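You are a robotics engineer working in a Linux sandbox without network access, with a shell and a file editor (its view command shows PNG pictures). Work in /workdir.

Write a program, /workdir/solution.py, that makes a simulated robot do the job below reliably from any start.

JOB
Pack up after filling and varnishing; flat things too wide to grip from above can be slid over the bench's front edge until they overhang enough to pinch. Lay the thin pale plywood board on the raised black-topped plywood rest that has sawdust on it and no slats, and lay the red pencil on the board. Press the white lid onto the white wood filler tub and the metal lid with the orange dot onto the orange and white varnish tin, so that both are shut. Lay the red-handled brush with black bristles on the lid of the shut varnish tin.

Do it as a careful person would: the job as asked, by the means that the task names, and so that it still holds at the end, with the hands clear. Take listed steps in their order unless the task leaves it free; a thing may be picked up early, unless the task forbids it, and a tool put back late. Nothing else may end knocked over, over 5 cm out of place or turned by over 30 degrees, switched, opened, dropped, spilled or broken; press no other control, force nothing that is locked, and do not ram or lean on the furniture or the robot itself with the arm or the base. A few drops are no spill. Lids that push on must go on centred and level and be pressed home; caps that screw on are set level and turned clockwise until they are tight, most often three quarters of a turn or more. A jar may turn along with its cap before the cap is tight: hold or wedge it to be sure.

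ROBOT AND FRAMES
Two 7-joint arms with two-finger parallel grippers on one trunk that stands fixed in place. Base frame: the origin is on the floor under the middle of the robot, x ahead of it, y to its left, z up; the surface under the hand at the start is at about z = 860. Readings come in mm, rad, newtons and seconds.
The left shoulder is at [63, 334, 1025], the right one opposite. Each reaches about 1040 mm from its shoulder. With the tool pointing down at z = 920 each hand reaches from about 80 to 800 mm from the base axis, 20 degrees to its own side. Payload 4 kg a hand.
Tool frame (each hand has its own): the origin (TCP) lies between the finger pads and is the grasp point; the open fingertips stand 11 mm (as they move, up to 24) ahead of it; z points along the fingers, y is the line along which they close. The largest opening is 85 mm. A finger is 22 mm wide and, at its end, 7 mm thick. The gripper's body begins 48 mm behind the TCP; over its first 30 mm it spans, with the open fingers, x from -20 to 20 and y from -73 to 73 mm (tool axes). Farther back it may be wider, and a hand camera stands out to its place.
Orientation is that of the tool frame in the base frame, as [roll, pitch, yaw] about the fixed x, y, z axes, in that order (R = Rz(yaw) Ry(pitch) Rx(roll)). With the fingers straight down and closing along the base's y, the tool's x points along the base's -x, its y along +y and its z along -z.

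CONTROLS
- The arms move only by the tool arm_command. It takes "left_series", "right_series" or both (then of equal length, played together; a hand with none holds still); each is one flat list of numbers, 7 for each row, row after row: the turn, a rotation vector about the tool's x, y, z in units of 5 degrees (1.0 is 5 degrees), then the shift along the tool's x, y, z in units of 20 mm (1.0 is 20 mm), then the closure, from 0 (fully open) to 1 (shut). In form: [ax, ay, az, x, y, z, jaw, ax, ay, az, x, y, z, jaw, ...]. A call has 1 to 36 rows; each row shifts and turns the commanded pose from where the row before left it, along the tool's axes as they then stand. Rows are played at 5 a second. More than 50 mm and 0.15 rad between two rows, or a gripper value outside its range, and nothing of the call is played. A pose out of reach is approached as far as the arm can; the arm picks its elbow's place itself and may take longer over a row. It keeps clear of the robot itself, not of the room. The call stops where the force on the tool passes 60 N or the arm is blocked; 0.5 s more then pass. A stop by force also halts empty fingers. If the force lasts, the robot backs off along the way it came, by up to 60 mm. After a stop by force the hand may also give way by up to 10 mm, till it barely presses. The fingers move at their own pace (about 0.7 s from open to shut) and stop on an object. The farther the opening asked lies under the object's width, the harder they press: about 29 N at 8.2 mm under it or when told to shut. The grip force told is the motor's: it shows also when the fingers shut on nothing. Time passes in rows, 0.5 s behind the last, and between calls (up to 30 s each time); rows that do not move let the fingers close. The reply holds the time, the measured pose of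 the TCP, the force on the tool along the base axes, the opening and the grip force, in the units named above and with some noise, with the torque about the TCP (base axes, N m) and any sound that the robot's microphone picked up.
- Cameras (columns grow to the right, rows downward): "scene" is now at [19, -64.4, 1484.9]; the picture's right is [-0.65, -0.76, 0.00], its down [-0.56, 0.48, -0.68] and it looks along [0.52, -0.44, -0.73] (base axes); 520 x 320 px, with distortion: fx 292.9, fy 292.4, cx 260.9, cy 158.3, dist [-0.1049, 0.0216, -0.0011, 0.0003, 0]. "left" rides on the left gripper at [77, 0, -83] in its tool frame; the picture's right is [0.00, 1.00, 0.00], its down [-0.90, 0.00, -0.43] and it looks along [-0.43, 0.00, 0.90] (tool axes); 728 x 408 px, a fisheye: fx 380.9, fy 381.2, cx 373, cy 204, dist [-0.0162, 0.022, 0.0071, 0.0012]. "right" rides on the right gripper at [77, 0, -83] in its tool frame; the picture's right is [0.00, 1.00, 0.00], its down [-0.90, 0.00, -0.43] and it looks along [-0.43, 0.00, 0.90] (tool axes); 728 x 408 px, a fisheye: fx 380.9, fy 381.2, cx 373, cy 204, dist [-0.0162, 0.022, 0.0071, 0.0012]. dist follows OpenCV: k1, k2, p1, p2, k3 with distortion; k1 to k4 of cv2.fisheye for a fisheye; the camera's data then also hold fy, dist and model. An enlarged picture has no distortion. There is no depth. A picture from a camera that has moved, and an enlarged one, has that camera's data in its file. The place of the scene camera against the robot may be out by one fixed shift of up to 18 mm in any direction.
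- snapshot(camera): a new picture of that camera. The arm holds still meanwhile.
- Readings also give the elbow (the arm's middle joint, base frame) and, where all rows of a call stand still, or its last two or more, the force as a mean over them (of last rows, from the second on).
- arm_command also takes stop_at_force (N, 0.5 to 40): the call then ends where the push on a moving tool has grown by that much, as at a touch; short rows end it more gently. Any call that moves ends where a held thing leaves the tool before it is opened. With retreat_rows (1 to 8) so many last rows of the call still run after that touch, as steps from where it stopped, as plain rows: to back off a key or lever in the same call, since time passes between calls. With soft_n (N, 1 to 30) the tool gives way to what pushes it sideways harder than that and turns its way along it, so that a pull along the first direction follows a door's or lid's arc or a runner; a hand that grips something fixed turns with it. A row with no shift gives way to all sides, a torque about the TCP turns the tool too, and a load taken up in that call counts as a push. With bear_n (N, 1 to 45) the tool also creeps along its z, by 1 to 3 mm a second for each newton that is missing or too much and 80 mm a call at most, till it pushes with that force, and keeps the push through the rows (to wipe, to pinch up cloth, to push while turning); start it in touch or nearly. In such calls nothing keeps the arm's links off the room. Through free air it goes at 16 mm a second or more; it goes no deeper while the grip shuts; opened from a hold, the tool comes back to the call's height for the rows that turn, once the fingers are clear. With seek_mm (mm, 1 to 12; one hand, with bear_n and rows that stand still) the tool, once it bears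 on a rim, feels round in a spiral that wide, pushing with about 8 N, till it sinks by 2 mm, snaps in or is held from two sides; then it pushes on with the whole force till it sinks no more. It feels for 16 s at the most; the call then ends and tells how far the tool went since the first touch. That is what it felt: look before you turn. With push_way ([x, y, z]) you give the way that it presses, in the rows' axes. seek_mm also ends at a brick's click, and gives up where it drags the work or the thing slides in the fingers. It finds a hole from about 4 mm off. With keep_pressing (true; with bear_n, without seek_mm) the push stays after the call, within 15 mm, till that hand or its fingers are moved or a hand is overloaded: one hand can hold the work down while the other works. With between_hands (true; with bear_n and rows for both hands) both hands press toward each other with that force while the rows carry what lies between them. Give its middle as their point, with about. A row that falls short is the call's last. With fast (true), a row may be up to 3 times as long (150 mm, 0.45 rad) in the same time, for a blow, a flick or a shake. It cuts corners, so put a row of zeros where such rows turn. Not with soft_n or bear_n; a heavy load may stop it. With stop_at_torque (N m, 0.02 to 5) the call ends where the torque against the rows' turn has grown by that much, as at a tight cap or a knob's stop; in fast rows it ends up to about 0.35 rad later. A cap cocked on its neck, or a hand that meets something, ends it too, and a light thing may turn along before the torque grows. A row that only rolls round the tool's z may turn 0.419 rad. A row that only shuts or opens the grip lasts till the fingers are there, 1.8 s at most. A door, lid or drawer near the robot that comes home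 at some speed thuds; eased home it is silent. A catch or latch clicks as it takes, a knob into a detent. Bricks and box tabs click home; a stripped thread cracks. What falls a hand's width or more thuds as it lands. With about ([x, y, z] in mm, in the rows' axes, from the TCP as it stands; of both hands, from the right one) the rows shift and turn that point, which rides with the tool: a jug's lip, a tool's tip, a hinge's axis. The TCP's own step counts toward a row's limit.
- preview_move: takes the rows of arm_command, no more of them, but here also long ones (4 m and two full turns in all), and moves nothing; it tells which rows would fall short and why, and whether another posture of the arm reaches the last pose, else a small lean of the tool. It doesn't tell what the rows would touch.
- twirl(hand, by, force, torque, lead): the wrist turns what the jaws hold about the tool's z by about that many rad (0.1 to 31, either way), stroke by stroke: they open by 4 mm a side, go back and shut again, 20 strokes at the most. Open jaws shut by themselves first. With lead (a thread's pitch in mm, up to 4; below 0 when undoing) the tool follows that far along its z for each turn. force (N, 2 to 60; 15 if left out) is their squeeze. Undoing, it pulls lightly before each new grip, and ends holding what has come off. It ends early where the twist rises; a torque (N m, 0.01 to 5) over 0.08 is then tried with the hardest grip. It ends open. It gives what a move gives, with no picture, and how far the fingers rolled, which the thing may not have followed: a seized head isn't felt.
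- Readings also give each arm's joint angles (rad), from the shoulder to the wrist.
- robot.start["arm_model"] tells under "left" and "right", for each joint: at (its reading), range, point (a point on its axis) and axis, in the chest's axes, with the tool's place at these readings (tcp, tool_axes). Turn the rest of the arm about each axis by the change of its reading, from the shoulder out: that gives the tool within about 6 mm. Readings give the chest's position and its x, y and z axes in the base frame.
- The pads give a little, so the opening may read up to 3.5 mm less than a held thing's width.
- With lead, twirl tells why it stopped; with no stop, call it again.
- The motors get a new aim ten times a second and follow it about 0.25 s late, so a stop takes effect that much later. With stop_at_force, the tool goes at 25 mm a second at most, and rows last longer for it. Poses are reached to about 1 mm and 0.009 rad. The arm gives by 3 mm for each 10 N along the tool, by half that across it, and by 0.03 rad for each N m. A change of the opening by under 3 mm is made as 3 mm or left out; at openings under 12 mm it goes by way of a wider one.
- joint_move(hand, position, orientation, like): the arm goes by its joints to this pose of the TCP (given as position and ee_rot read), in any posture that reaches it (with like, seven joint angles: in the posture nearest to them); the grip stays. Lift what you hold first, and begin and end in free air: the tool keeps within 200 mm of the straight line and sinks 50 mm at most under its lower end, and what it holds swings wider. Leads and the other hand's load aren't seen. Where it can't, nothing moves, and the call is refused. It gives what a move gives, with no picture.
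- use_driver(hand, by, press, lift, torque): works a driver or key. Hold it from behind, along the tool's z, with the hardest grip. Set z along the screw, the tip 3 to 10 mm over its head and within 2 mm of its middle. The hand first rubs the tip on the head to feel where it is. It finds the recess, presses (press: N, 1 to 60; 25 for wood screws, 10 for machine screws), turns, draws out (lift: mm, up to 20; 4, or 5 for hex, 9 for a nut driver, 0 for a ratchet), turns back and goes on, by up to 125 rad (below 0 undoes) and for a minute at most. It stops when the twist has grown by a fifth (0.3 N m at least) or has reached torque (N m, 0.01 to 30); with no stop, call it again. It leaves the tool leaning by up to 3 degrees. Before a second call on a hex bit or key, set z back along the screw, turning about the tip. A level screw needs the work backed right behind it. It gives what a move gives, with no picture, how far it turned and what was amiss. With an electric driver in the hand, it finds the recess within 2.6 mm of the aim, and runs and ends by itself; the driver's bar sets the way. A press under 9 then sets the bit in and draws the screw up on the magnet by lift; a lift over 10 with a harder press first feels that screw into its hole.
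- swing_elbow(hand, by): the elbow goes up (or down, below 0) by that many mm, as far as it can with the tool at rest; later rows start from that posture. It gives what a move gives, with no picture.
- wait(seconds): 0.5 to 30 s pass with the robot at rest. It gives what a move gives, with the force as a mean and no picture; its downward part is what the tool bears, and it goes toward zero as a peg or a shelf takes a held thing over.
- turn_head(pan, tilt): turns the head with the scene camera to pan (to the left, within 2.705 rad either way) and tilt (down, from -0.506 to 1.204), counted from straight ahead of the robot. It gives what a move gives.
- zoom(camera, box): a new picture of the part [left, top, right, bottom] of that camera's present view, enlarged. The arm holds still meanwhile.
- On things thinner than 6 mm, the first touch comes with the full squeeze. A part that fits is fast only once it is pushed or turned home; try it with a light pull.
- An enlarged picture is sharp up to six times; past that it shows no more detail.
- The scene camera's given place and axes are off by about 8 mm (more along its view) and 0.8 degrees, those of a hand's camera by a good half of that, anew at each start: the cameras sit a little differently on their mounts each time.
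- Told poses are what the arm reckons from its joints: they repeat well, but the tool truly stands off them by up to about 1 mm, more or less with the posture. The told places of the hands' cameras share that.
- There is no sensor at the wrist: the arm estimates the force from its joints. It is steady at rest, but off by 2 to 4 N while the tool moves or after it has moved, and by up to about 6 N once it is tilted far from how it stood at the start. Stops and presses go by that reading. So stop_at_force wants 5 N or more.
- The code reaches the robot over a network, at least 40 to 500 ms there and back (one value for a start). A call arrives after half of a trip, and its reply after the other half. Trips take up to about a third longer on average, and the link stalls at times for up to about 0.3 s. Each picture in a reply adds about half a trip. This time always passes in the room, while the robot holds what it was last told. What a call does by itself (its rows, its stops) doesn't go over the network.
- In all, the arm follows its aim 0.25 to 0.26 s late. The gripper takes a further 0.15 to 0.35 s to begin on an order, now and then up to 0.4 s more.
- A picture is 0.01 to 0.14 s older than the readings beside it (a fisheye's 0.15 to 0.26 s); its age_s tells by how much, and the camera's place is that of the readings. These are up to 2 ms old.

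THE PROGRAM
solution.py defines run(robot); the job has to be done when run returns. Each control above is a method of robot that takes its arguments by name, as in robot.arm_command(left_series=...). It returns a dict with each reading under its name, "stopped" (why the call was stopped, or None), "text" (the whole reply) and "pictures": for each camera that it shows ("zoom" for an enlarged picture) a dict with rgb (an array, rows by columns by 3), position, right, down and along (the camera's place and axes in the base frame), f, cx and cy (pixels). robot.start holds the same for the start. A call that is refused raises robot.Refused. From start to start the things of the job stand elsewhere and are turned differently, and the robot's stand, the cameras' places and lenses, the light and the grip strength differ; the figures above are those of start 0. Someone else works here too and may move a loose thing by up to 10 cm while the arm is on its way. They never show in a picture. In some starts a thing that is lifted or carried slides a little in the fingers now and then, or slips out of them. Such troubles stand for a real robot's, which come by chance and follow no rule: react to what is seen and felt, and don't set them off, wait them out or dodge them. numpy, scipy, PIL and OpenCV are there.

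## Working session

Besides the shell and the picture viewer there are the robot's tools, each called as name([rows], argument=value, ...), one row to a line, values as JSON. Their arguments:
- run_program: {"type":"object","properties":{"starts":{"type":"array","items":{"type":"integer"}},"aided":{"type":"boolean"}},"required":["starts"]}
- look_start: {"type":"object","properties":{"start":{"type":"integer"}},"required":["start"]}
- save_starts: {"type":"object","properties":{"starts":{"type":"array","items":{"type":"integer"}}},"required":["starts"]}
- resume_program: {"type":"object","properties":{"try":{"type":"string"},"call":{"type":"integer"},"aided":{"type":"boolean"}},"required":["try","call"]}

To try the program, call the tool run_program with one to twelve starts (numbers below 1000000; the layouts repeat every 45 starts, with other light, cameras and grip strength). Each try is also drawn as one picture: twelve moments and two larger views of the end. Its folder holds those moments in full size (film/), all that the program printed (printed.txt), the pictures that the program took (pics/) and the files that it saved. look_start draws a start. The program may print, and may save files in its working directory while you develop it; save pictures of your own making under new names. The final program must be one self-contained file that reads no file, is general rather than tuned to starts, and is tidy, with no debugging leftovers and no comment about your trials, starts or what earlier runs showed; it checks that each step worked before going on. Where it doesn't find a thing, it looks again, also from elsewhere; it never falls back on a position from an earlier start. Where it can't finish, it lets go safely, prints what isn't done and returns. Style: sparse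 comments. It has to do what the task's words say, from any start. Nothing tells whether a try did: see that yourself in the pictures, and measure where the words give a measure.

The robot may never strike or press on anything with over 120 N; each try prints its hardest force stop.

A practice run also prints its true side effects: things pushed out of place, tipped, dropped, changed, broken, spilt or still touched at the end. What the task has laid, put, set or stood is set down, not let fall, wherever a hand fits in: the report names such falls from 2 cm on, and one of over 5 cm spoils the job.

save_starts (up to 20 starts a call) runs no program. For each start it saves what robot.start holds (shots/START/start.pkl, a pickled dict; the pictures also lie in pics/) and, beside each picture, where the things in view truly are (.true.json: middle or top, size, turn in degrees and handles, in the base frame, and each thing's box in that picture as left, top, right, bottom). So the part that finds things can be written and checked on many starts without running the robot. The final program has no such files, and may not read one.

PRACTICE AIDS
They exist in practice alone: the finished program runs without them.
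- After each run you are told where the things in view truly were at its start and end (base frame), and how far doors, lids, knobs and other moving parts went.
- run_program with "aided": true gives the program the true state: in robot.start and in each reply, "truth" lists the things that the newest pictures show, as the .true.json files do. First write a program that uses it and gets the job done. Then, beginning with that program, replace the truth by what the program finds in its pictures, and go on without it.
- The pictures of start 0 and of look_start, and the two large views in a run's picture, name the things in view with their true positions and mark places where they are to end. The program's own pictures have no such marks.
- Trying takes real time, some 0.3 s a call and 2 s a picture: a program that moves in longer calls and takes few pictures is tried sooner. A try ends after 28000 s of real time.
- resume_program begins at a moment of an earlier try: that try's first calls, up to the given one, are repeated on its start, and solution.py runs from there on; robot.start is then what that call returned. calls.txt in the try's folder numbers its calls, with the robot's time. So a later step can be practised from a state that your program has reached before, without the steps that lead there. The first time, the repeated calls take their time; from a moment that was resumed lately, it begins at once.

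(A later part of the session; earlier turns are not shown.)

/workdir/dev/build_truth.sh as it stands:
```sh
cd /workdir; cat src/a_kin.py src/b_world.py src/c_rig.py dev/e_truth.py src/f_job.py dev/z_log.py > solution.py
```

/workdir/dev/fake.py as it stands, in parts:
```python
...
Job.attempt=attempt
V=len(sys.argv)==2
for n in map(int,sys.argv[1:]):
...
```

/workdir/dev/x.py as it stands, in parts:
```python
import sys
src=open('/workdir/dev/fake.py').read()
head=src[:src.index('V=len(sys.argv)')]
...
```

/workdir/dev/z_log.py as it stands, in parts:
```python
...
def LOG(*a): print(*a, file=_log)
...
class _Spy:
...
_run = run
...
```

run_program(starts=[0,5,8,11,16,19,22,37,17], aided=true)

```text
start 0: the program crashed; ended at 26 s after 16 calls; force stops 0; side effects: none; picture: runs/017_start0/film.png
truly, at the start (base frame, mm): plywood shim middle [506.0, -419.0, 864.0], turned -135.0 degrees; left plywood rest top [629.0, -163.0, 970.0], turned -135.0 degrees; wood filler tub middle [437.0, -629.0, 917.0], turned 42.0 degrees; wood varnish tin middle [214.0, -857.0, 918.0], turned 24.0 degrees; glue brush middle [377.0, -769.0, 867.0], turned -9.0 degrees; lid middle [170.0, -552.0, 862.0], turned -135.0 degrees; pencil middle [320.0, -569.0, 864.0], turned -142.0 degrees; filler tub lid middle [290.0, -431.0, 865.0], turned -135.0 degrees; spare clamp pad middle [610.0, -345.0, 974.0], turned -110.0 degrees
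truly, at the end (base frame, mm): plywood shim middle [506.0, -419.0, 864.0], turned -135.0 degrees; left plywood rest top [629.0, -163.0, 970.0], turned -135.0 degrees; wood filler tub middle [437.0, -629.0, 917.0], turned 42.0 degrees; wood varnish tin middle [214.0, -857.0, 918.0], turned 24.0 degrees; glue brush middle [377.0, -769.0, 867.0], turned -9.0 degrees; lid middle [170.0, -552.0, 862.0], turned -135.0 degrees; pencil middle [320.0, -569.0, 864.0], turned -142.0 degrees; spare clamp pad middle [610.0, -345.0, 974.0], turned -110.0 degrees; sanded pine slat middle [-118.0, -803.0, 980.0], turned -135.0 degrees; sanded pine slat middle [-98.0, -824.0, 1000.0], turned -135.0 degrees; rough cut pine slat middle [-81.0, -849.0, 1020.0], turned -135.0 degrees; sanded pine slat middle [-92.0, -835.0, 980.0], turned -135.0 degrees; sanded pine slat middle [-75.0, -860.0, 1000.0], turned -135.0 degrees; rough cut pine slat middle [-49.0, -876.0, 1020.0], turned -135.0 degrees; sanded pine slat middle [-60.0, -862.0, 980.0], turned -135.0 degrees; sanded pine slat middle [-46.0, -890.0, 1000.0], turned -135.0 degrees
Traceback (most recent call last):
  File "solution.py", line 1233, in run
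    try: _run(_Spy(robot))
         ~~~~^^^^^^^^^^^^^
  File "solution.py", line 1161, in run
    job.survey()
    ~~~~~~~~~~^^
  File "solution.py", line 1221, in g
    r = f(self, *a, **k)
  File "solution.py", line 652, in survey
    self.begin([Option(b/100,hand,[(target-away*sight-rot@CAMERA-at(b*heading(radial),0),rot)],85.) for b in (0,50,100)]); self.picture(hand)
    ~~~~~~~~~~^^^^^^^^^^^^^^^^^^^^^^^^^^^^^^^^^^^^^^^^^^^^^^^^^^^^^^^^^^^^^^^^^^^^^^^^^^^^^^^^^^^^^^^^^^^^^^^^^^^^^^^^^^^
  File "solution.py", line 1219, in g
    LOG('>'*(len(_stack)+1), name, *map(_fmt, a)); _stack.append(name+' '+' '.join(map(_fmt, a))); t = _tm.process_time()
    ~~~^^^^^^^^^^^^^^^^^^^^^^^^^^^^^^^^^^^^^^^^^^
  File "solution.py", line 1181, in _fmt
    if isinstance(x, (list, tuple)) and len(x) < 4: return '['+' '.join(map(_fmt, x))+']'
                                                               ~~~~~~~~^^^^^^^^^^^^^^
  File "solution.py", line 1182, in _fmt
    if isinstance(x, Option): return f'({x.hand} cost {x.cost:.2f} z{x.poses[0][1][:,2]} q{x.posture})'
                                                                                           ^^^^^^^^^
AttributeError: 'Option' object has no attribute 'posture'

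start 5: the program crashed; ended at 23 s after 14 calls; force stops 0; side effects: none; picture: runs/017_start5/film.png
truly, at the start (base frame, mm): plywood shim middle [383.0, 471.0, 864.0], turned -45.0 degrees; left plywood rest top [127.0, 594.0, 970.0], turned -45.0 degrees; wood filler tub middle [565.0, 425.0, 917.0], turned -178.0 degrees; wood varnish tin middle [713.0, 364.0, 918.0], turned -8.0 degrees; glue brush middle [689.0, 132.0, 867.0], turned 45.0 degrees; lid middle [516.0, 134.0, 862.0], turned -45.0 degrees; pencil middle [495.0, 339.0, 864.0], turned -45.0 degrees; spare clamp pad middle [309.0, 575.0, 974.0], turned -20.0 degrees; filler tub lid middle [396.0, 255.0, 865.0], turned -45.0 degrees; white pail middle [355.0, 677.0, 903.0], turned -45.0 degrees; grey shop rag middle [575.0, 624.0, 874.0], its own corners [[480.0, 615.0, 880.0], [560.0, 610.0, 861.0], [662.0, 589.0, 861.0], [605.0, 702.0, 872.0]], 40% lying open
truly, at the end (base frame, mm): plywood shim middle [383.0, 471.0, 864.0], turned -45.0 degrees; left plywood rest top [127.0, 594.0, 970.0], turned -45.0 degrees; wood filler tub middle [565.0, 425.0, 917.0], turned -178.0 degrees; wood varnish tin middle [713.0, 364.0, 918.0], turned -8.0 degrees; glue brush middle [689.0, 132.0, 867.0], turned 45.0 degrees; lid middle [516.0, 134.0, 862.0], turned -45.0 degrees; pencil middle [495.0, 339.0, 864.0], turned -45.0 degrees; spare clamp pad middle [309.0, 575.0, 974.0], turned -20.0 degrees; filler tub lid middle [396.0, 255.0, 865.0], turned -45.0 degrees; white pail middle [355.0, 677.0, 903.0], turned -45.0 degrees
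truly, parts that move: bar clamp screw handle turns from -180 (shut) to 1440 (open) degrees: 0 at the start, 0 to 0 on the way, 0 at the end; bar clamp screw handle turns from -180 (shut) to 1440 (open) degrees: 0 at the start, 0 to 0 on the way, 0 at the end; bar clamp jaw slides from -16 (shut) to 227 (open) mm: -0.6 at the start, -0.6 to -0.6 on the way, -0.6 at the end; bar clamp jaw slides from -10 (shut) to 230 (open) mm: -0.6 at the start, -0.6 to -0.6 on the way, -0.6 at the end; toolbox handle turns from 0 (shut) to 90 (open) degrees: -0 at the start, -0 to -0 on the way, -0 at the end; toolbox lid turns from 0 (shut) to 105 (open) degrees: -0 at the start, -0 to -0 on the way, -0 at the end; white spray bottle trigger turns from 0 (shut) to 22 (open) degrees: -0 at the start, -0 to -0 on the way, -0 at the end; bar clamp screw handle turns from -180 (shut) to 1440 (open) degrees: 0 at the start, 0 to 0 on the way, 0 at the end
Traceback (most recent call last):
  File "solution.py", line 1233, in run
    try: _run(_Spy(robot))
         ~~~~^^^^^^^^^^^^^
  File "solution.py", line 1161, in run
    job.survey()
    ~~~~~~~~~~^^
  File "solution.py", line 1221, in g
    r = f(self, *a, **k)
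  File "solution.py", line 652, in survey
    self.begin([Option(b/100,hand,[(target-away*sight-rot@CAMERA-at(b*heading(radial),0),rot)],85.) for b in (0,50,100)]); self.picture(hand)
    ~~~~~~~~~~^^^^^^^^^^^^^^^^^^^^^^^^^^^^^^^^^^^^^^^^^^^^^^^^^^^^^^^^^^^^^^^^^^^^^^^^^^^^^^^^^^^^^^^^^^^^^^^^^^^^^^^^^^^
  File "solution.py", line 1219, in g
    LOG('>'*(len(_stack)+1), name, *map(_fmt, a)); _stack.append(name+' '+' '.join(map(_fmt, a))); t = _tm.process_time()
    ~~~^^^^^^^^^^^^^^^^^^^^^^^^^^^^^^^^^^^^^^^^^^
  File "solution.py", line 1181, in _fmt
    if isinstance(x, (list, tuple)) and len(x) < 4: return '['+' '.join(map(_fmt, x))+']'
                                                               ~~~~~~~~^^^^^^^^^^^^^^
  File "solution.py", line 1182, in _fmt
    if isinstance(x, Option): return f'({x.hand} cost {x.cost:.2f} z{x.poses[0][1][:,2]} q{x.posture})'
                                                                                           ^^^^^^^^^
AttributeError: 'Option' object has no attribute 'posture'

start 8: the program crashed; ended at 29 s after 16 calls; force stops 0; side effects: none; picture: runs/017_start8/film.png
truly, at the start (base frame, mm): plywood shim middle [604.0, 12.0, 864.0], turned -90.0 degrees; left plywood rest top [510.0, 280.0, 970.0], turned -90.0 degrees; wood filler tub middle [725.0, -240.0, 917.0], turned -147.0 degrees; wood varnish tin middle [741.0, -553.0, 918.0], turned -97.0 degrees; glue brush middle [774.0, -356.0, 867.0], turned -15.0 degrees; lid middle [460.0, -320.0, 862.0], turned -90.0 degrees; pencil middle [588.0, -147.0, 864.0], turned 129.0 degrees; spare clamp pad middle [625.0, 137.0, 974.0], turned -65.0 degrees; filler tub lid middle [460.0, -150.0, 865.0], turned -90.0 degrees
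truly, at the end (base frame, mm): plywood shim middle [604.0, 12.0, 864.0], turned -90.0 degrees; left plywood rest top [510.0, 280.0, 970.0], turned -90.0 degrees; wood filler tub middle [725.0, -240.0, 917.0], turned -147.0 degrees; wood varnish tin middle [741.0, -553.0, 918.0], turned -97.0 degrees; glue brush middle [774.0, -356.0, 867.0], turned -15.0 degrees; lid middle [460.0, -320.0, 862.0], turned -90.0 degrees; pencil middle [588.0, -147.0, 864.0], turned 129.0 degrees; spare clamp pad middle [625.0, 137.0, 974.0], turned -65.0 degrees; white pail middle [730.0, 178.0, 903.0], turned -90.0 degrees; sanded pine slat middle [434.0, -702.0, 980.0], turned -90.0 degrees; filler tub lid middle [460.0, -150.0, 865.0], turned -90.0 degrees; sanded pine slat middle [463.0, -702.0, 1000.0], turned -90.0 degrees; alcohol bottle cap middle [710.0, 425.0, 1014.0], turned -55.0 degrees; rough cut pine slat middle [493.0, -708.0, 1020.0], turned -90.0 degrees
truly, parts that move: toolbox latch turns from 0 (shut) to 100 (open) degrees: 0 at the start, 0 to 0 on the way, 0 at the end; toolbox handle turns from 0 (shut) to 90 (open) degrees: -0 at the start, -0 to -0 on the way, -0 at the end; blue spray bottle trigger turns from 0 (shut) to 22 (open) degrees: -0 at the start, -0 to -0 on the way, -0 at the end; white spray bottle trigger turns from 0 (shut) to 22 (open) degrees: -0 at the start, -0 to -0 on the way, -0 at the end; toolbox lid turns from 0 (shut) to 105 (open) degrees: -0 at the start, -0 to -0 on the way, -0 at the end
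Traceback (most recent call last):
  File "solution.py", line 1233, in run
    try: _run(_Spy(robot))
         ~~~~^^^^^^^^^^^^^
  File "solution.py", line 1161, in run
    job.survey()
    ~~~~~~~~~~^^
  File "solution.py", line 1221, in g
    r = f(self, *a, **k)
  File "solution.py", line 652, in survey
    self.begin([Option(b/100,hand,[(target-away*sight-rot@CAMERA-at(b*heading(radial),0),rot)],85.) for b in (0,50,100)]); self.picture(hand)
    ~~~~~~~~~~^^^^^^^^^^^^^^^^^^^^^^^^^^^^^^^^^^^^^^^^^^^^^^^^^^^^^^^^^^^^^^^^^^^^^^^^^^^^^^^^^^^^^^^^^^^^^^^^^^^^^^^^^^^
  File "solution.py", line 1219, in g
    LOG('>'*(len(_stack)+1), name, *map(_fmt, a)); _stack.append(name+' '+' '.join(map(_fmt, a))); t = _tm.process_time()
    ~~~^^^^^^^^^^^^^^^^^^^^^^^^^^^^^^^^^^^^^^^^^^
  File "solution.py", line 1181, in _fmt
    if isinstance(x, (list, tuple)) and len(x) < 4: return '['+' '.join(map(_fmt, x))+']'
                                                               ~~~~~~~~^^^^^^^^^^^^^^
  File "solution.py", line 1182, in _fmt
    if isinstance(x, Option): return f'({x.hand} cost {x.cost:.2f} z{x.poses[0][1][:,2]} q{x.posture})'
                                                                                           ^^^^^^^^^
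AttributeError: 'Option' object has no attribute 'posture'

start 11: the program crashed; ended at 28 s after 17 calls; force stops 0; side effects: none; picture: runs/017_start11/film.png
truly, at the start (base frame, mm): plywood shim middle [554.0, 62.0, 864.0], turned -90.0 degrees; left plywood rest top [460.0, 330.0, 970.0], turned -90.0 degrees; wood filler tub middle [644.0, -201.0, 917.0], turned -18.0 degrees; wood varnish tin middle [668.0, -447.0, 918.0], turned -82.0 degrees; glue brush middle [391.0, -384.0, 867.0], turned 7.0 degrees; lid middle [410.0, -270.0, 862.0], turned -90.0 degrees; pencil middle [686.0, -86.0, 864.0], turned 179.0 degrees; spare clamp pad middle [575.0, 187.0, 974.0], turned -65.0 degrees; filler tub lid middle [410.0, -100.0, 865.0], turned -90.0 degrees; white pail middle [680.0, 228.0, 903.0], turned -90.0 degrees; grey shop rag middle [798.0, 34.0, 874.0], its own corners [[724.0, 95.0, 880.0], [777.0, 35.0, 861.0], [835.0, -52.0, 861.0], [874.0, 68.0, 872.0]], 40% lying open; sanded pine slat middle [413.0, -652.0, 1000.0], turned -90.0 degrees; rough cut pine slat middle [443.0, -658.0, 1020.0], turned -90.0 degrees; sanded pine slat middle [384.0, -652.0, 980.0], turned -90.0 degrees; rough cut pine slat middle [484.0, -654.0, 1020.0], turned -90.0 degrees; sanded pine slat middle [425.0, -656.0, 980.0], turned -90.0 degrees
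truly, at the end (base frame, mm): plywood shim middle [554.0, 62.0, 864.0], turned -90.0 degrees; left plywood rest top [460.0, 330.0, 970.0], turned -90.0 degrees; wood filler tub middle [644.0, -201.0, 917.0], turned -18.0 degrees; wood varnish tin middle [668.0, -447.0, 918.0], turned -82.0 degrees; glue brush middle [391.0, -384.0, 867.0], turned 7.0 degrees; lid middle [410.0, -270.0, 862.0], turned -90.0 degrees; pencil middle [686.0, -86.0, 864.0], turned 179.0 degrees; spare clamp pad middle [575.0, 187.0, 974.0], turned -65.0 degrees; sanded pine slat middle [384.0, -652.0, 980.0], turned -90.0 degrees; sanded pine slat middle [413.0, -652.0, 1000.0], turned -90.0 degrees; filler tub lid middle [410.0, -100.0, 865.0], turned -90.0 degrees; rough cut pine slat middle [443.0, -658.0, 1020.0], turned -90.0 degrees; white pail middle [680.0, 228.0, 903.0], turned -90.0 degrees; sanded pine slat middle [425.0, -656.0, 980.0], turned -90.0 degrees; sanded pine slat middle [455.0, -661.0, 1000.0], turned -90.0 degrees; rough cut pine slat middle [484.0, -654.0, 1020.0], turned -90.0 degrees
truly, parts that move: toolbox handle turns from 0 (shut) to 90 (open) degrees: -0 at the start, -0 to -0 on the way, -0 at the end; toolbox latch turns from 0 (shut) to 100 (open) degrees: 0 at the start, 0 to 0 on the way, 0 at the end; toolbox lid turns from 0 (shut) to 105 (open) degrees: -0 at the start, -0 to -0 on the way, -0 at the end
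Traceback (most recent call last):
  File "solution.py", line 1233, in run
    try: _run(_Spy(robot))
         ~~~~^^^^^^^^^^^^^
  File "solution.py", line 1161, in run
    job.survey()
    ~~~~~~~~~~^^
  File "solution.py", line 1221, in g
    r = f(self, *a, **k)
  File "solution.py", line 652, in survey
    self.begin([Option(b/100,hand,[(target-away*sight-rot@CAMERA-at(b*heading(radial),0),rot)],85.) for b in (0,50,100)]); self.picture(hand)
    ~~~~~~~~~~^^^^^^^^^^^^^^^^^^^^^^^^^^^^^^^^^^^^^^^^^^^^^^^^^^^^^^^^^^^^^^^^^^^^^^^^^^^^^^^^^^^^^^^^^^^^^^^^^^^^^^^^^^^
  File "solution.py", line 1219, in g
    LOG('>'*(len(_stack)+1), name, *map(_fmt, a)); _stack.append(name+' '+' '.join(map(_fmt, a))); t = _tm.process_time()
    ~~~^^^^^^^^^^^^^^^^^^^^^^^^^^^^^^^^^^^^^^^^^^
  File "solution.py", line 1181, in _fmt
    if isinstance(x, (list, tuple)) and len(x) < 4: return '['+' '.join(map(_fmt, x))+']'
                                                               ~~~~~~~~^^^^^^^^^^^^^^
  File "solution.py", line 1182, in _fmt
    if isinstance(x, Option): return f'({x.hand} cost {x.cost:.2f} z{x.poses[0][1][:,2]} q{x.posture})'
                                                                                           ^^^^^^^^^
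AttributeError: 'Option' object has no attribute 'posture'

start 16: the program crashed; ended at 18 s after 13 calls; force stops 0; side effects: none; picture: runs/017_start16/film.png
truly, at the start (base frame, mm): plywood shim middle [654.0, 112.0, 864.0], turned -90.0 degrees; left plywood rest top [560.0, 380.0, 970.0], turned -90.0 degrees; wood filler tub middle [736.0, -112.0, 917.0], turned 169.0 degrees; wood varnish tin middle [711.0, -245.0, 918.0], turned 13.0 degrees; glue brush middle [780.0, -433.0, 867.0], turned 65.0 degrees; lid middle [510.0, -220.0, 862.0], turned -90.0 degrees; pencil middle [613.0, -84.0, 864.0], turned -69.0 degrees; filler tub lid middle [510.0, -50.0, 865.0], turned -90.0 degrees; sanded pine slat middle [513.0, -602.0, 1000.0], turned -90.0 degrees; sanded pine slat middle [484.0, -602.0, 980.0], turned -90.0 degrees; alcohol bottle cap middle [760.0, 525.0, 1014.0], turned -55.0 degrees; rough cut pine slat middle [543.0, -608.0, 1020.0], turned -90.0 degrees; sanded pine slat middle [525.0, -606.0, 980.0], turned -90.0 degrees
truly, at the end (base frame, mm): plywood shim middle [654.0, 112.0, 864.0], turned -90.0 degrees; left plywood rest top [560.0, 380.0, 970.0], turned -90.0 degrees; wood filler tub middle [736.0, -112.0, 917.0], turned 169.0 degrees; wood varnish tin middle [711.0, -245.0, 918.0], turned 13.0 degrees; glue brush middle [780.0, -433.0, 867.0], turned 65.0 degrees; lid middle [510.0, -220.0, 862.0], turned -90.0 degrees; pencil middle [613.0, -84.0, 864.0], turned -69.0 degrees; spare clamp pad middle [675.0, 237.0, 974.0], turned -65.0 degrees; filler tub lid middle [510.0, -50.0, 865.0], turned -90.0 degrees; white pail middle [780.0, 278.0, 903.0], turned -90.0 degrees
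truly, parts that move: toolbox handle turns from 0 (shut) to 90 (open) degrees: -0 at the start, -0 to -0 on the way, -0 at the end; toolbox latch turns from 0 (shut) to 100 (open) degrees: 0 at the start, 0 to 0 on the way, 0 at the end
Traceback (most recent call last):
  File "solution.py", line 1233, in run
    try: _run(_Spy(robot))
         ~~~~^^^^^^^^^^^^^
  File "solution.py", line 1161, in run
    job.survey()
    ~~~~~~~~~~^^
  File "solution.py", line 1221, in g
    r = f(self, *a, **k)
  File "solution.py", line 652, in survey
    self.begin([Option(b/100,hand,[(target-away*sight-rot@CAMERA-at(b*heading(radial),0),rot)],85.) for b in (0,50,100)]); self.picture(hand)
    ~~~~~~~~~~^^^^^^^^^^^^^^^^^^^^^^^^^^^^^^^^^^^^^^^^^^^^^^^^^^^^^^^^^^^^^^^^^^^^^^^^^^^^^^^^^^^^^^^^^^^^^^^^^^^^^^^^^^^
  File "solution.py", line 1219, in g
    LOG('>'*(len(_stack)+1), name, *map(_fmt, a)); _stack.append(name+' '+' '.join(map(_fmt, a))); t = _tm.process_time()
    ~~~^^^^^^^^^^^^^^^^^^^^^^^^^^^^^^^^^^^^^^^^^^
  File "solution.py", line 1181, in _fmt
    if isinstance(x, (list, tuple)) and len(x) < 4: return '['+' '.join(map(_fmt, x))+']'
                                                               ~~~~~~~~^^^^^^^^^^^^^^
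  File "solution.py", line 1182, in _fmt
    if isinstance(x, Option): return f'({x.hand} cost {x.cost:.2f} z{x.poses[0][1][:,2]} q{x.posture})'
                                                                                           ^^^^^^^^^
AttributeError: 'Option' object has no attribute 'posture'

start 19: the program crashed; ended at 30 s after 16 calls; force stops 0; side effects: none; picture: runs/017_start19/film.png
truly, at the start (base frame, mm): plywood shim middle [654.0, 62.0, 864.0], turned -90.0 degrees; left plywood rest top [560.0, 330.0, 970.0], turned -90.0 degrees; wood filler tub middle [732.0, -80.0, 917.0], turned 6.0 degrees; wood varnish tin middle [722.0, -360.0, 918.0], turned 78.0 degrees; glue brush middle [864.0, -230.0, 867.0], turned -85.0 degrees; lid middle [510.0, -270.0, 862.0], turned -90.0 degrees; pencil middle [588.0, -159.0, 864.0], turned 95.0 degrees; toolbox handle middle [767.0, 658.0, 1072.0], turned to -0.0 degrees (shut 0.0, open 90.0); toolbox latch middle [763.0, 593.0, 1009.0], turned to 0.0 degrees (shut 0.0, open 100.0); alcohol bottle cap middle [760.0, 475.0, 1014.0], turned -55.0 degrees; toolbox lid middle [770.0, 700.0, 1049.0], turned to -0.0 degrees (shut 0.0, open 105.0); filler tub lid middle [510.0, -100.0, 865.0], turned -90.0 degrees; rubbing alcohol bottle middle [760.0, 475.0, 939.0], turned -55.0 degrees; black toolbox middle [770.0, 700.0, 927.0], turned -4.0 degrees; blue spray bottle trigger middle [875.0, 520.0, 1056.0], turned to -0.0 degrees (shut 0.0, open 22.0); hand brush middle [530.0, 980.0, 899.0], turned -84.0 degrees
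truly, at the end (base frame, mm): plywood shim middle [654.0, 62.0, 864.0], turned -90.0 degrees; left plywood rest top [560.0, 330.0, 970.0], turned -90.0 degrees; wood filler tub middle [732.0, -80.0, 917.0], turned 6.0 degrees; wood varnish tin middle [722.0, -360.0, 918.0], turned 78.0 degrees; glue brush middle [864.0, -230.0, 867.0], turned -85.0 degrees; lid middle [510.0, -270.0, 862.0], turned -90.0 degrees; pencil middle [588.0, -159.0, 864.0], turned 95.0 degrees; spare clamp pad middle [675.0, 187.0, 974.0], turned -65.0 degrees; filler tub lid middle [510.0, -100.0, 865.0], turned -90.0 degrees; white pail middle [780.0, 228.0, 903.0], turned -90.0 degrees
truly, parts that move: toolbox handle turns from 0 (shut) to 90 (open) degrees: -0 at the start, -0 to -0 on the way, -0 at the end; toolbox latch turns from 0 (shut) to 100 (open) degrees: 0 at the start, 0 to 0 on the way, 0 at the end; toolbox lid turns from 0 (shut) to 105 (open) degrees: -0 at the start, -0 to -0 on the way, -0 at the end; blue spray bottle trigger turns from 0 (shut) to 22 (open) degrees: -0 at the start, -0 to -0 on the way, -0 at the end
Traceback (most recent call last):
  File "solution.py", line 1233, in run
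    try: _run(_Spy(robot))
         ~~~~^^^^^^^^^^^^^
  File "solution.py", line 1161, in run
    job.survey()
    ~~~~~~~~~~^^
  File "solution.py", line 1221, in g
    r = f(self, *a, **k)
  File "solution.py", line 652, in survey
    self.begin([Option(b/100,hand,[(target-away*sight-rot@CAMERA-at(b*heading(radial),0),rot)],85.) for b in (0,50,100)]); self.picture(hand)
    ~~~~~~~~~~^^^^^^^^^^^^^^^^^^^^^^^^^^^^^^^^^^^^^^^^^^^^^^^^^^^^^^^^^^^^^^^^^^^^^^^^^^^^^^^^^^^^^^^^^^^^^^^^^^^^^^^^^^^
  File "solution.py", line 1219, in g
    LOG('>'*(len(_stack)+1), name, *map(_fmt, a)); _stack.append(name+' '+' '.join(map(_fmt, a))); t = _tm.process_time()
    ~~~^^^^^^^^^^^^^^^^^^^^^^^^^^^^^^^^^^^^^^^^^^
  File "solution.py", line 1181, in _fmt
    if isinstance(x, (list, tuple)) and len(x) < 4: return '['+' '.join(map(_fmt, x))+']'
                                                               ~~~~~~~~^^^^^^^^^^^^^^
  File "solution.py", line 1182, in _fmt
    if isinstance(x, Option): return f'({x.hand} cost {x.cost:.2f} z{x.poses[0][1][:,2]} q{x.posture})'
                                                                                           ^^^^^^^^^
AttributeError: 'Option' object has no attribute 'posture'

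start 22: the program crashed; ended at 31 s after 20 calls; force stops 0; side effects: none; picture: runs/017_start22/film.png
truly, at the start (base frame, mm): plywood shim middle [504.0, 162.0, 864.0], turned -90.0 degrees; left plywood rest top [410.0, 430.0, 970.0], turned -90.0 degrees; wood filler tub middle [642.0, -29.0, 917.0], turned 133.0 degrees; wood varnish tin middle [696.0, -324.0, 918.0], turned -15.0 degrees; glue brush middle [557.0, -336.0, 867.0], turned 87.0 degrees; lid middle [360.0, -170.0, 862.0], turned -90.0 degrees; pencil middle [465.0, -157.0, 864.0], turned -125.0 degrees; spare clamp pad middle [525.0, 287.0, 974.0], turned -65.0 degrees; filler tub lid middle [360.0, 0.0, 865.0], turned -90.0 degrees; white pail middle [630.0, 328.0, 903.0], turned -90.0 degrees; grey shop rag middle [748.0, 134.0, 874.0], its own corners [[674.0, 195.0, 880.0], [727.0, 135.0, 861.0], [785.0, 48.0, 861.0], [824.0, 168.0, 872.0]], 40% lying open; rough cut pine slat middle [393.0, -558.0, 1020.0], turned -90.0 degrees; sanded pine slat middle [363.0, -552.0, 1000.0], turned -90.0 degrees; rough cut pine slat middle [434.0, -554.0, 1020.0], turned -90.0 degrees; sanded pine slat middle [334.0, -552.0, 980.0], turned -90.0 degrees; sanded pine slat middle [405.0, -561.0, 1000.0], turned -90.0 degrees
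truly, at the end (base frame, mm): plywood shim middle [504.0, 162.0, 864.0], turned -90.0 degrees; left plywood rest top [410.0, 430.0, 970.0], turned -90.0 degrees; wood filler tub middle [642.0, -29.0, 917.0], turned 133.0 degrees; wood varnish tin middle [696.0, -324.0, 918.0], turned -15.0 degrees; glue brush middle [557.0, -336.0, 867.0], turned 87.0 degrees; lid middle [360.0, -170.0, 862.0], turned -90.0 degrees; pencil middle [465.0, -157.0, 864.0], turned -125.0 degrees; spare clamp pad middle [525.0, 287.0, 974.0], turned -65.0 degrees; sanded pine slat middle [334.0, -552.0, 980.0], turned -90.0 degrees; sanded pine slat middle [363.0, -552.0, 1000.0], turned -90.0 degrees; rough cut pine slat middle [393.0, -558.0, 1020.0], turned -90.0 degrees; sanded pine slat middle [375.0, -555.0, 980.0], turned -90.0 degrees; filler tub lid middle [360.0, 0.0, 865.0], turned -90.0 degrees; sanded pine slat middle [405.0, -561.0, 1000.0], turned -90.0 degrees; white pail middle [630.0, 328.0, 903.0], turned -90.0 degrees; rough cut pine slat middle [434.0, -554.0, 1020.0], turned -90.0 degrees
truly, parts that move: toolbox latch turns from 0 (shut) to 100 (open) degrees: 0 at the start, 0 to 0 on the way, 0 at the end; toolbox handle turns from 0 (shut) to 90 (open) degrees: -0 at the start, -0 to -0 on the way, -0 at the end; blue spray bottle trigger turns from 0 (shut) to 22 (open) degrees: -0 at the start, -0 to -0 on the way, -0 at the end; toolbox lid turns from 0 (shut) to 105 (open) degrees: -0 at the start, -0 to -0 on the way, -0 at the end
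Traceback (most recent call last):
  File "solution.py", line 1233, in run
    try: _run(_Spy(robot))
         ~~~~^^^^^^^^^^^^^
  File "solution.py", line 1161, in run
    job.survey()
    ~~~~~~~~~~^^
  File "solution.py", line 1221, in g
    r = f(self, *a, **k)
  File "solution.py", line 652, in survey
    self.begin([Option(b/100,hand,[(target-away*sight-rot@CAMERA-at(b*heading(radial),0),rot)],85.) for b in (0,50,100)]); self.picture(hand)
    ~~~~~~~~~~^^^^^^^^^^^^^^^^^^^^^^^^^^^^^^^^^^^^^^^^^^^^^^^^^^^^^^^^^^^^^^^^^^^^^^^^^^^^^^^^^^^^^^^^^^^^^^^^^^^^^^^^^^^
  File "solution.py", line 1219, in g
    LOG('>'*(len(_stack)+1), name, *map(_fmt, a)); _stack.append(name+' '+' '.join(map(_fmt, a))); t = _tm.process_time()
    ~~~^^^^^^^^^^^^^^^^^^^^^^^^^^^^^^^^^^^^^^^^^^
  File "solution.py", line 1181, in _fmt
    if isinstance(x, (list, tuple)) and len(x) < 4: return '['+' '.join(map(_fmt, x))+']'
                                                               ~~~~~~~~^^^^^^^^^^^^^^
  File "solution.py", line 1182, in _fmt
    if isinstance(x, Option): return f'({x.hand} cost {x.cost:.2f} z{x.poses[0][1][:,2]} q{x.posture})'
                                                                                           ^^^^^^^^^
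AttributeError: 'Option' object has no attribute 'posture'

start 37: the program crashed; ended at 27 s after 15 calls; force stops 0; side effects: none; picture: runs/017_start37/film.png
truly, at the start (base frame, mm): plywood shim middle [604.0, 62.0, 864.0], turned -90.0 degrees; left plywood rest top [510.0, 330.0, 970.0], turned -90.0 degrees; wood filler tub middle [774.0, -109.0, 917.0], turned 161.0 degrees; wood varnish tin middle [790.0, -248.0, 918.0], turned -156.0 degrees; glue brush middle [540.0, -349.0, 867.0], turned -3.0 degrees; lid middle [460.0, -270.0, 862.0], turned -90.0 degrees; pencil middle [384.0, -53.0, 864.0], turned 90.0 degrees; spare clamp pad middle [625.0, 187.0, 974.0], turned -65.0 degrees; filler tub lid middle [460.0, -100.0, 865.0], turned -90.0 degrees
truly, at the end (base frame, mm): plywood shim middle [604.0, 62.0, 864.0], turned -90.0 degrees; left plywood rest top [510.0, 330.0, 970.0], turned -90.0 degrees; wood filler tub middle [774.0, -109.0, 917.0], turned 161.0 degrees; wood varnish tin middle [790.0, -248.0, 918.0], turned -156.0 degrees; glue brush middle [540.0, -349.0, 867.0], turned -3.0 degrees; lid middle [460.0, -270.0, 862.0], turned -90.0 degrees; pencil middle [384.0, -53.0, 864.0], turned 90.0 degrees; spare clamp pad middle [625.0, 187.0, 974.0], turned -65.0 degrees; white pail middle [730.0, 228.0, 903.0], turned -90.0 degrees; filler tub lid middle [460.0, -100.0, 865.0], turned -90.0 degrees; sanded pine slat middle [434.0, -652.0, 980.0], turned -90.0 degrees; sanded pine slat middle [463.0, -652.0, 1000.0], turned -90.0 degrees; alcohol bottle cap middle [710.0, 475.0, 1014.0], turned -55.0 degrees; rough cut pine slat middle [493.0, -658.0, 1020.0], turned -90.0 degrees
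truly, parts that move: toolbox latch turns from 0 (shut) to 100 (open) degrees: 0 at the start, 0 to 0 on the way, 0 at the end; toolbox handle turns from 0 (shut) to 90 (open) degrees: -0 at the start, -0 to -0 on the way, -0 at the end; blue spray bottle trigger turns from 0 (shut) to 22 (open) degrees: -0 at the start, -0 to -0 on the way, -0 at the end; white spray bottle trigger turns from 0 (shut) to 22 (open) degrees: -0 at the start, -0 to -0 on the way, -0 at the end; toolbox lid turns from 0 (shut) to 105 (open) degrees: -0 at the start, -0 to -0 on the way, -0 at the end
Traceback (most recent call last):
  File "solution.py", line 1233, in run
    try: _run(_Spy(robot))
         ~~~~^^^^^^^^^^^^^
  File "solution.py", line 1161, in run
    job.survey()
    ~~~~~~~~~~^^
  File "solution.py", line 1221, in g
    r = f(self, *a, **k)
  File "solution.py", line 652, in survey
    self.begin([Option(b/100,hand,[(target-away*sight-rot@CAMERA-at(b*heading(radial),0),rot)],85.) for b in (0,50,100)]); self.picture(hand)
    ~~~~~~~~~~^^^^^^^^^^^^^^^^^^^^^^^^^^^^^^^^^^^^^^^^^^^^^^^^^^^^^^^^^^^^^^^^^^^^^^^^^^^^^^^^^^^^^^^^^^^^^^^^^^^^^^^^^^^
  File "solution.py", line 1219, in g
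    LOG('>'*(len(_stack)+1), name, *map(_fmt, a)); _stack.append(name+' '+' '.join(map(_fmt, a))); t = _tm.process_time()
    ~~~^^^^^^^^^^^^^^^^^^^^^^^^^^^^^^^^^^^^^^^^^^
  File "solution.py", line 1181, in _fmt
    if isinstance(x, (list, tuple)) and len(x) < 4: return '['+' '.join(map(_fmt, x))+']'
                                                               ~~~~~~~~^^^^^^^^^^^^^^
  File "solution.py", line 1182, in _fmt
    if isinstance(x, Option): return f'({x.hand} cost {x.cost:.2f} z{x.poses[0][1][:,2]} q{x.posture})'
                                                                                           ^^^^^^^^^
AttributeError: 'Option' object has no attribute 'posture'

start 17: the program crashed; ended at 21 s after 14 calls; force stops 0; side effects: none; picture: runs/017_start17/film.png
truly, at the start (base frame, mm): plywood shim middle [654.0, 112.0, 864.0], turned -90.0 degrees; left plywood rest top [560.0, 380.0, 970.0], turned -90.0 degrees; wood filler tub middle [677.0, -48.0, 917.0], turned -130.0 degrees; wood varnish tin middle [846.0, -451.0, 918.0], turned -1.0 degrees; glue brush middle [596.0, -326.0, 867.0], turned 11.0 degrees; lid middle [510.0, -220.0, 862.0], turned -90.0 degrees; pencil middle [712.0, -155.0, 864.0], turned -1.0 degrees; sanded pine slat middle [513.0, -602.0, 1000.0], turned -90.0 degrees; rough cut pine slat middle [543.0, -608.0, 1020.0], turned -90.0 degrees; sanded pine slat middle [484.0, -602.0, 980.0], turned -90.0 degrees; sanded pine slat middle [525.0, -606.0, 980.0], turned -90.0 degrees; rough cut pine slat middle [584.0, -604.0, 1020.0], turned -90.0 degrees; sanded pine slat middle [555.0, -611.0, 1000.0], turned -90.0 degrees; sanded pine slat middle [567.0, -602.0, 980.0], turned -90.0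 degrees; sanded pine slat middle [596.0, -612.0, 1000.0], turned -90.0 degrees; rough cut pine slat middle [626.0, -604.0, 1020.0], turned -90.0 degrees
truly, at the end (base frame, mm): plywood shim middle [654.0, 112.0, 864.0], turned -90.0 degrees; left plywood rest top [560.0, 380.0, 970.0], turned -90.0 degrees; wood filler tub middle [677.0, -48.0, 917.0], turned -130.0 degrees; wood varnish tin middle [846.0, -451.0, 918.0], turned -1.0 degrees; glue brush middle [596.0, -326.0, 867.0], turned 11.0 degrees; lid middle [510.0, -220.0, 862.0], turned -90.0 degrees; pencil middle [712.0, -155.0, 864.0], turned -1.0 degrees; spare clamp pad middle [675.0, 237.0, 974.0], turned -65.0 degrees; filler tub lid middle [510.0, -50.0, 865.0], turned -90.0 degrees; white pail middle [780.0, 278.0, 903.0], turned -90.0 degrees
truly, parts that move: toolbox handle turns from 0 (shut) to 90 (open) degrees: -0 at the start, -0 to -0 on the way, -0 at the end; toolbox latch turns from 0 (shut) to 100 (open) degrees: 0 at the start, 0 to 0 on the way, 0 at the end
Traceback (most recent call last):
  File "solution.py", line 1233, in run
    try: _run(_Spy(robot))
         ~~~~^^^^^^^^^^^^^
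  File "solution.py", line 1161, in run
    job.survey()
    ~~~~~~~~~~^^
  File "solution.py", line 1221, in g
    r = f(self, *a, **k)
  File "solution.py", line 652, in survey
    self.begin([Option(b/100,hand,[(target-away*sight-rot@CAMERA-at(b*heading(radial),0),rot)],85.) for b in (0,50,100)]); self.picture(hand)
    ~~~~~~~~~~^^^^^^^^^^^^^^^^^^^^^^^^^^^^^^^^^^^^^^^^^^^^^^^^^^^^^^^^^^^^^^^^^^^^^^^^^^^^^^^^^^^^^^^^^^^^^^^^^^^^^^^^^^^
  File "solution.py", line 1219, in g
    LOG('>'*(len(_stack)+1), name, *map(_fmt, a)); _stack.append(name+' '+' '.join(map(_fmt, a))); t = _tm.process_time()
    ~~~^^^^^^^^^^^^^^^^^^^^^^^^^^^^^^^^^^^^^^^^^^
  File "solution.py", line 1181, in _fmt
    if isinstance(x, (list, tuple)) and len(x) < 4: return '['+' '.join(map(_fmt, x))+']'
                                                               ~~~~~~~~^^^^^^^^^^^^^^
  File "solution.py", line 1182, in _fmt
    if isinstance(x, Option): return f'({x.hand} cost {x.cost:.2f} z{x.poses[0][1][:,2]} q{x.posture})'
                                                                                           ^^^^^^^^^
AttributeError: 'Option' object has no attribute 'posture'
```

```bash
cd /workdir && python - <<'E'
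p='/workdir/dev/z_log.py'; s=open(p).read()
s=s.replace("q{x.posture})'","q{getattr(x, \"posture\", None)})'")
s=s.replace("""    try: _run(_Spy(robot))
""","""    try: _run(_Spy(robot))
    except Exception as e:
        import traceback; LOG('CRASH', traceback.format_exc()); raise SystemExit('CRASH '+repr(e)[:150])
""")
open(p,'w').write(s)
p='/workdir/dev/fake.py'; s=open(p).read()
s=s.replace("V=len(sys.argv)==2","""if os.environ.get('LOGGED'):
    os.chdir('/tmp'); exec(open('/workdir/dev/z_log.py').read()); run=_run
V=len(sys.argv)==2""")
open(p,'w').write(s)
E
LOGGED=1 python dev/fake.py 19 | tail -1; tail -3 /tmp/out.txt; sh dev/build_truth.sh
```

```text
19 18s h77 g:r0.2 g:r0.3 g:r0.1 g:r0.7 g:r0.4 g:l0.3 g:l0.1 g:l0.1 g:l0.5 g:l0.1 g:l0.2 g:l0.2 g:l0.2 g:l0.1 g:l0.4 g:l0.1 g:l0.2 g:l0.4 g:r0.6 g:r0.1 g:r0.2 g:r0.1 g:l0.6 g:l0.1 g:l0.3 g:r0.6 g:r0.1 G! G! g:r1.4
>>> begin .
<<< begin (right cost 0.08 z[ 0.4 -0.  -0.9] q[-0.3  0.5 -0.5  1.1  0.3  1.2 -0.2]) cpu0.0
<< find <brush 716.0 -359.5 -5 z980> cpu0.1
```

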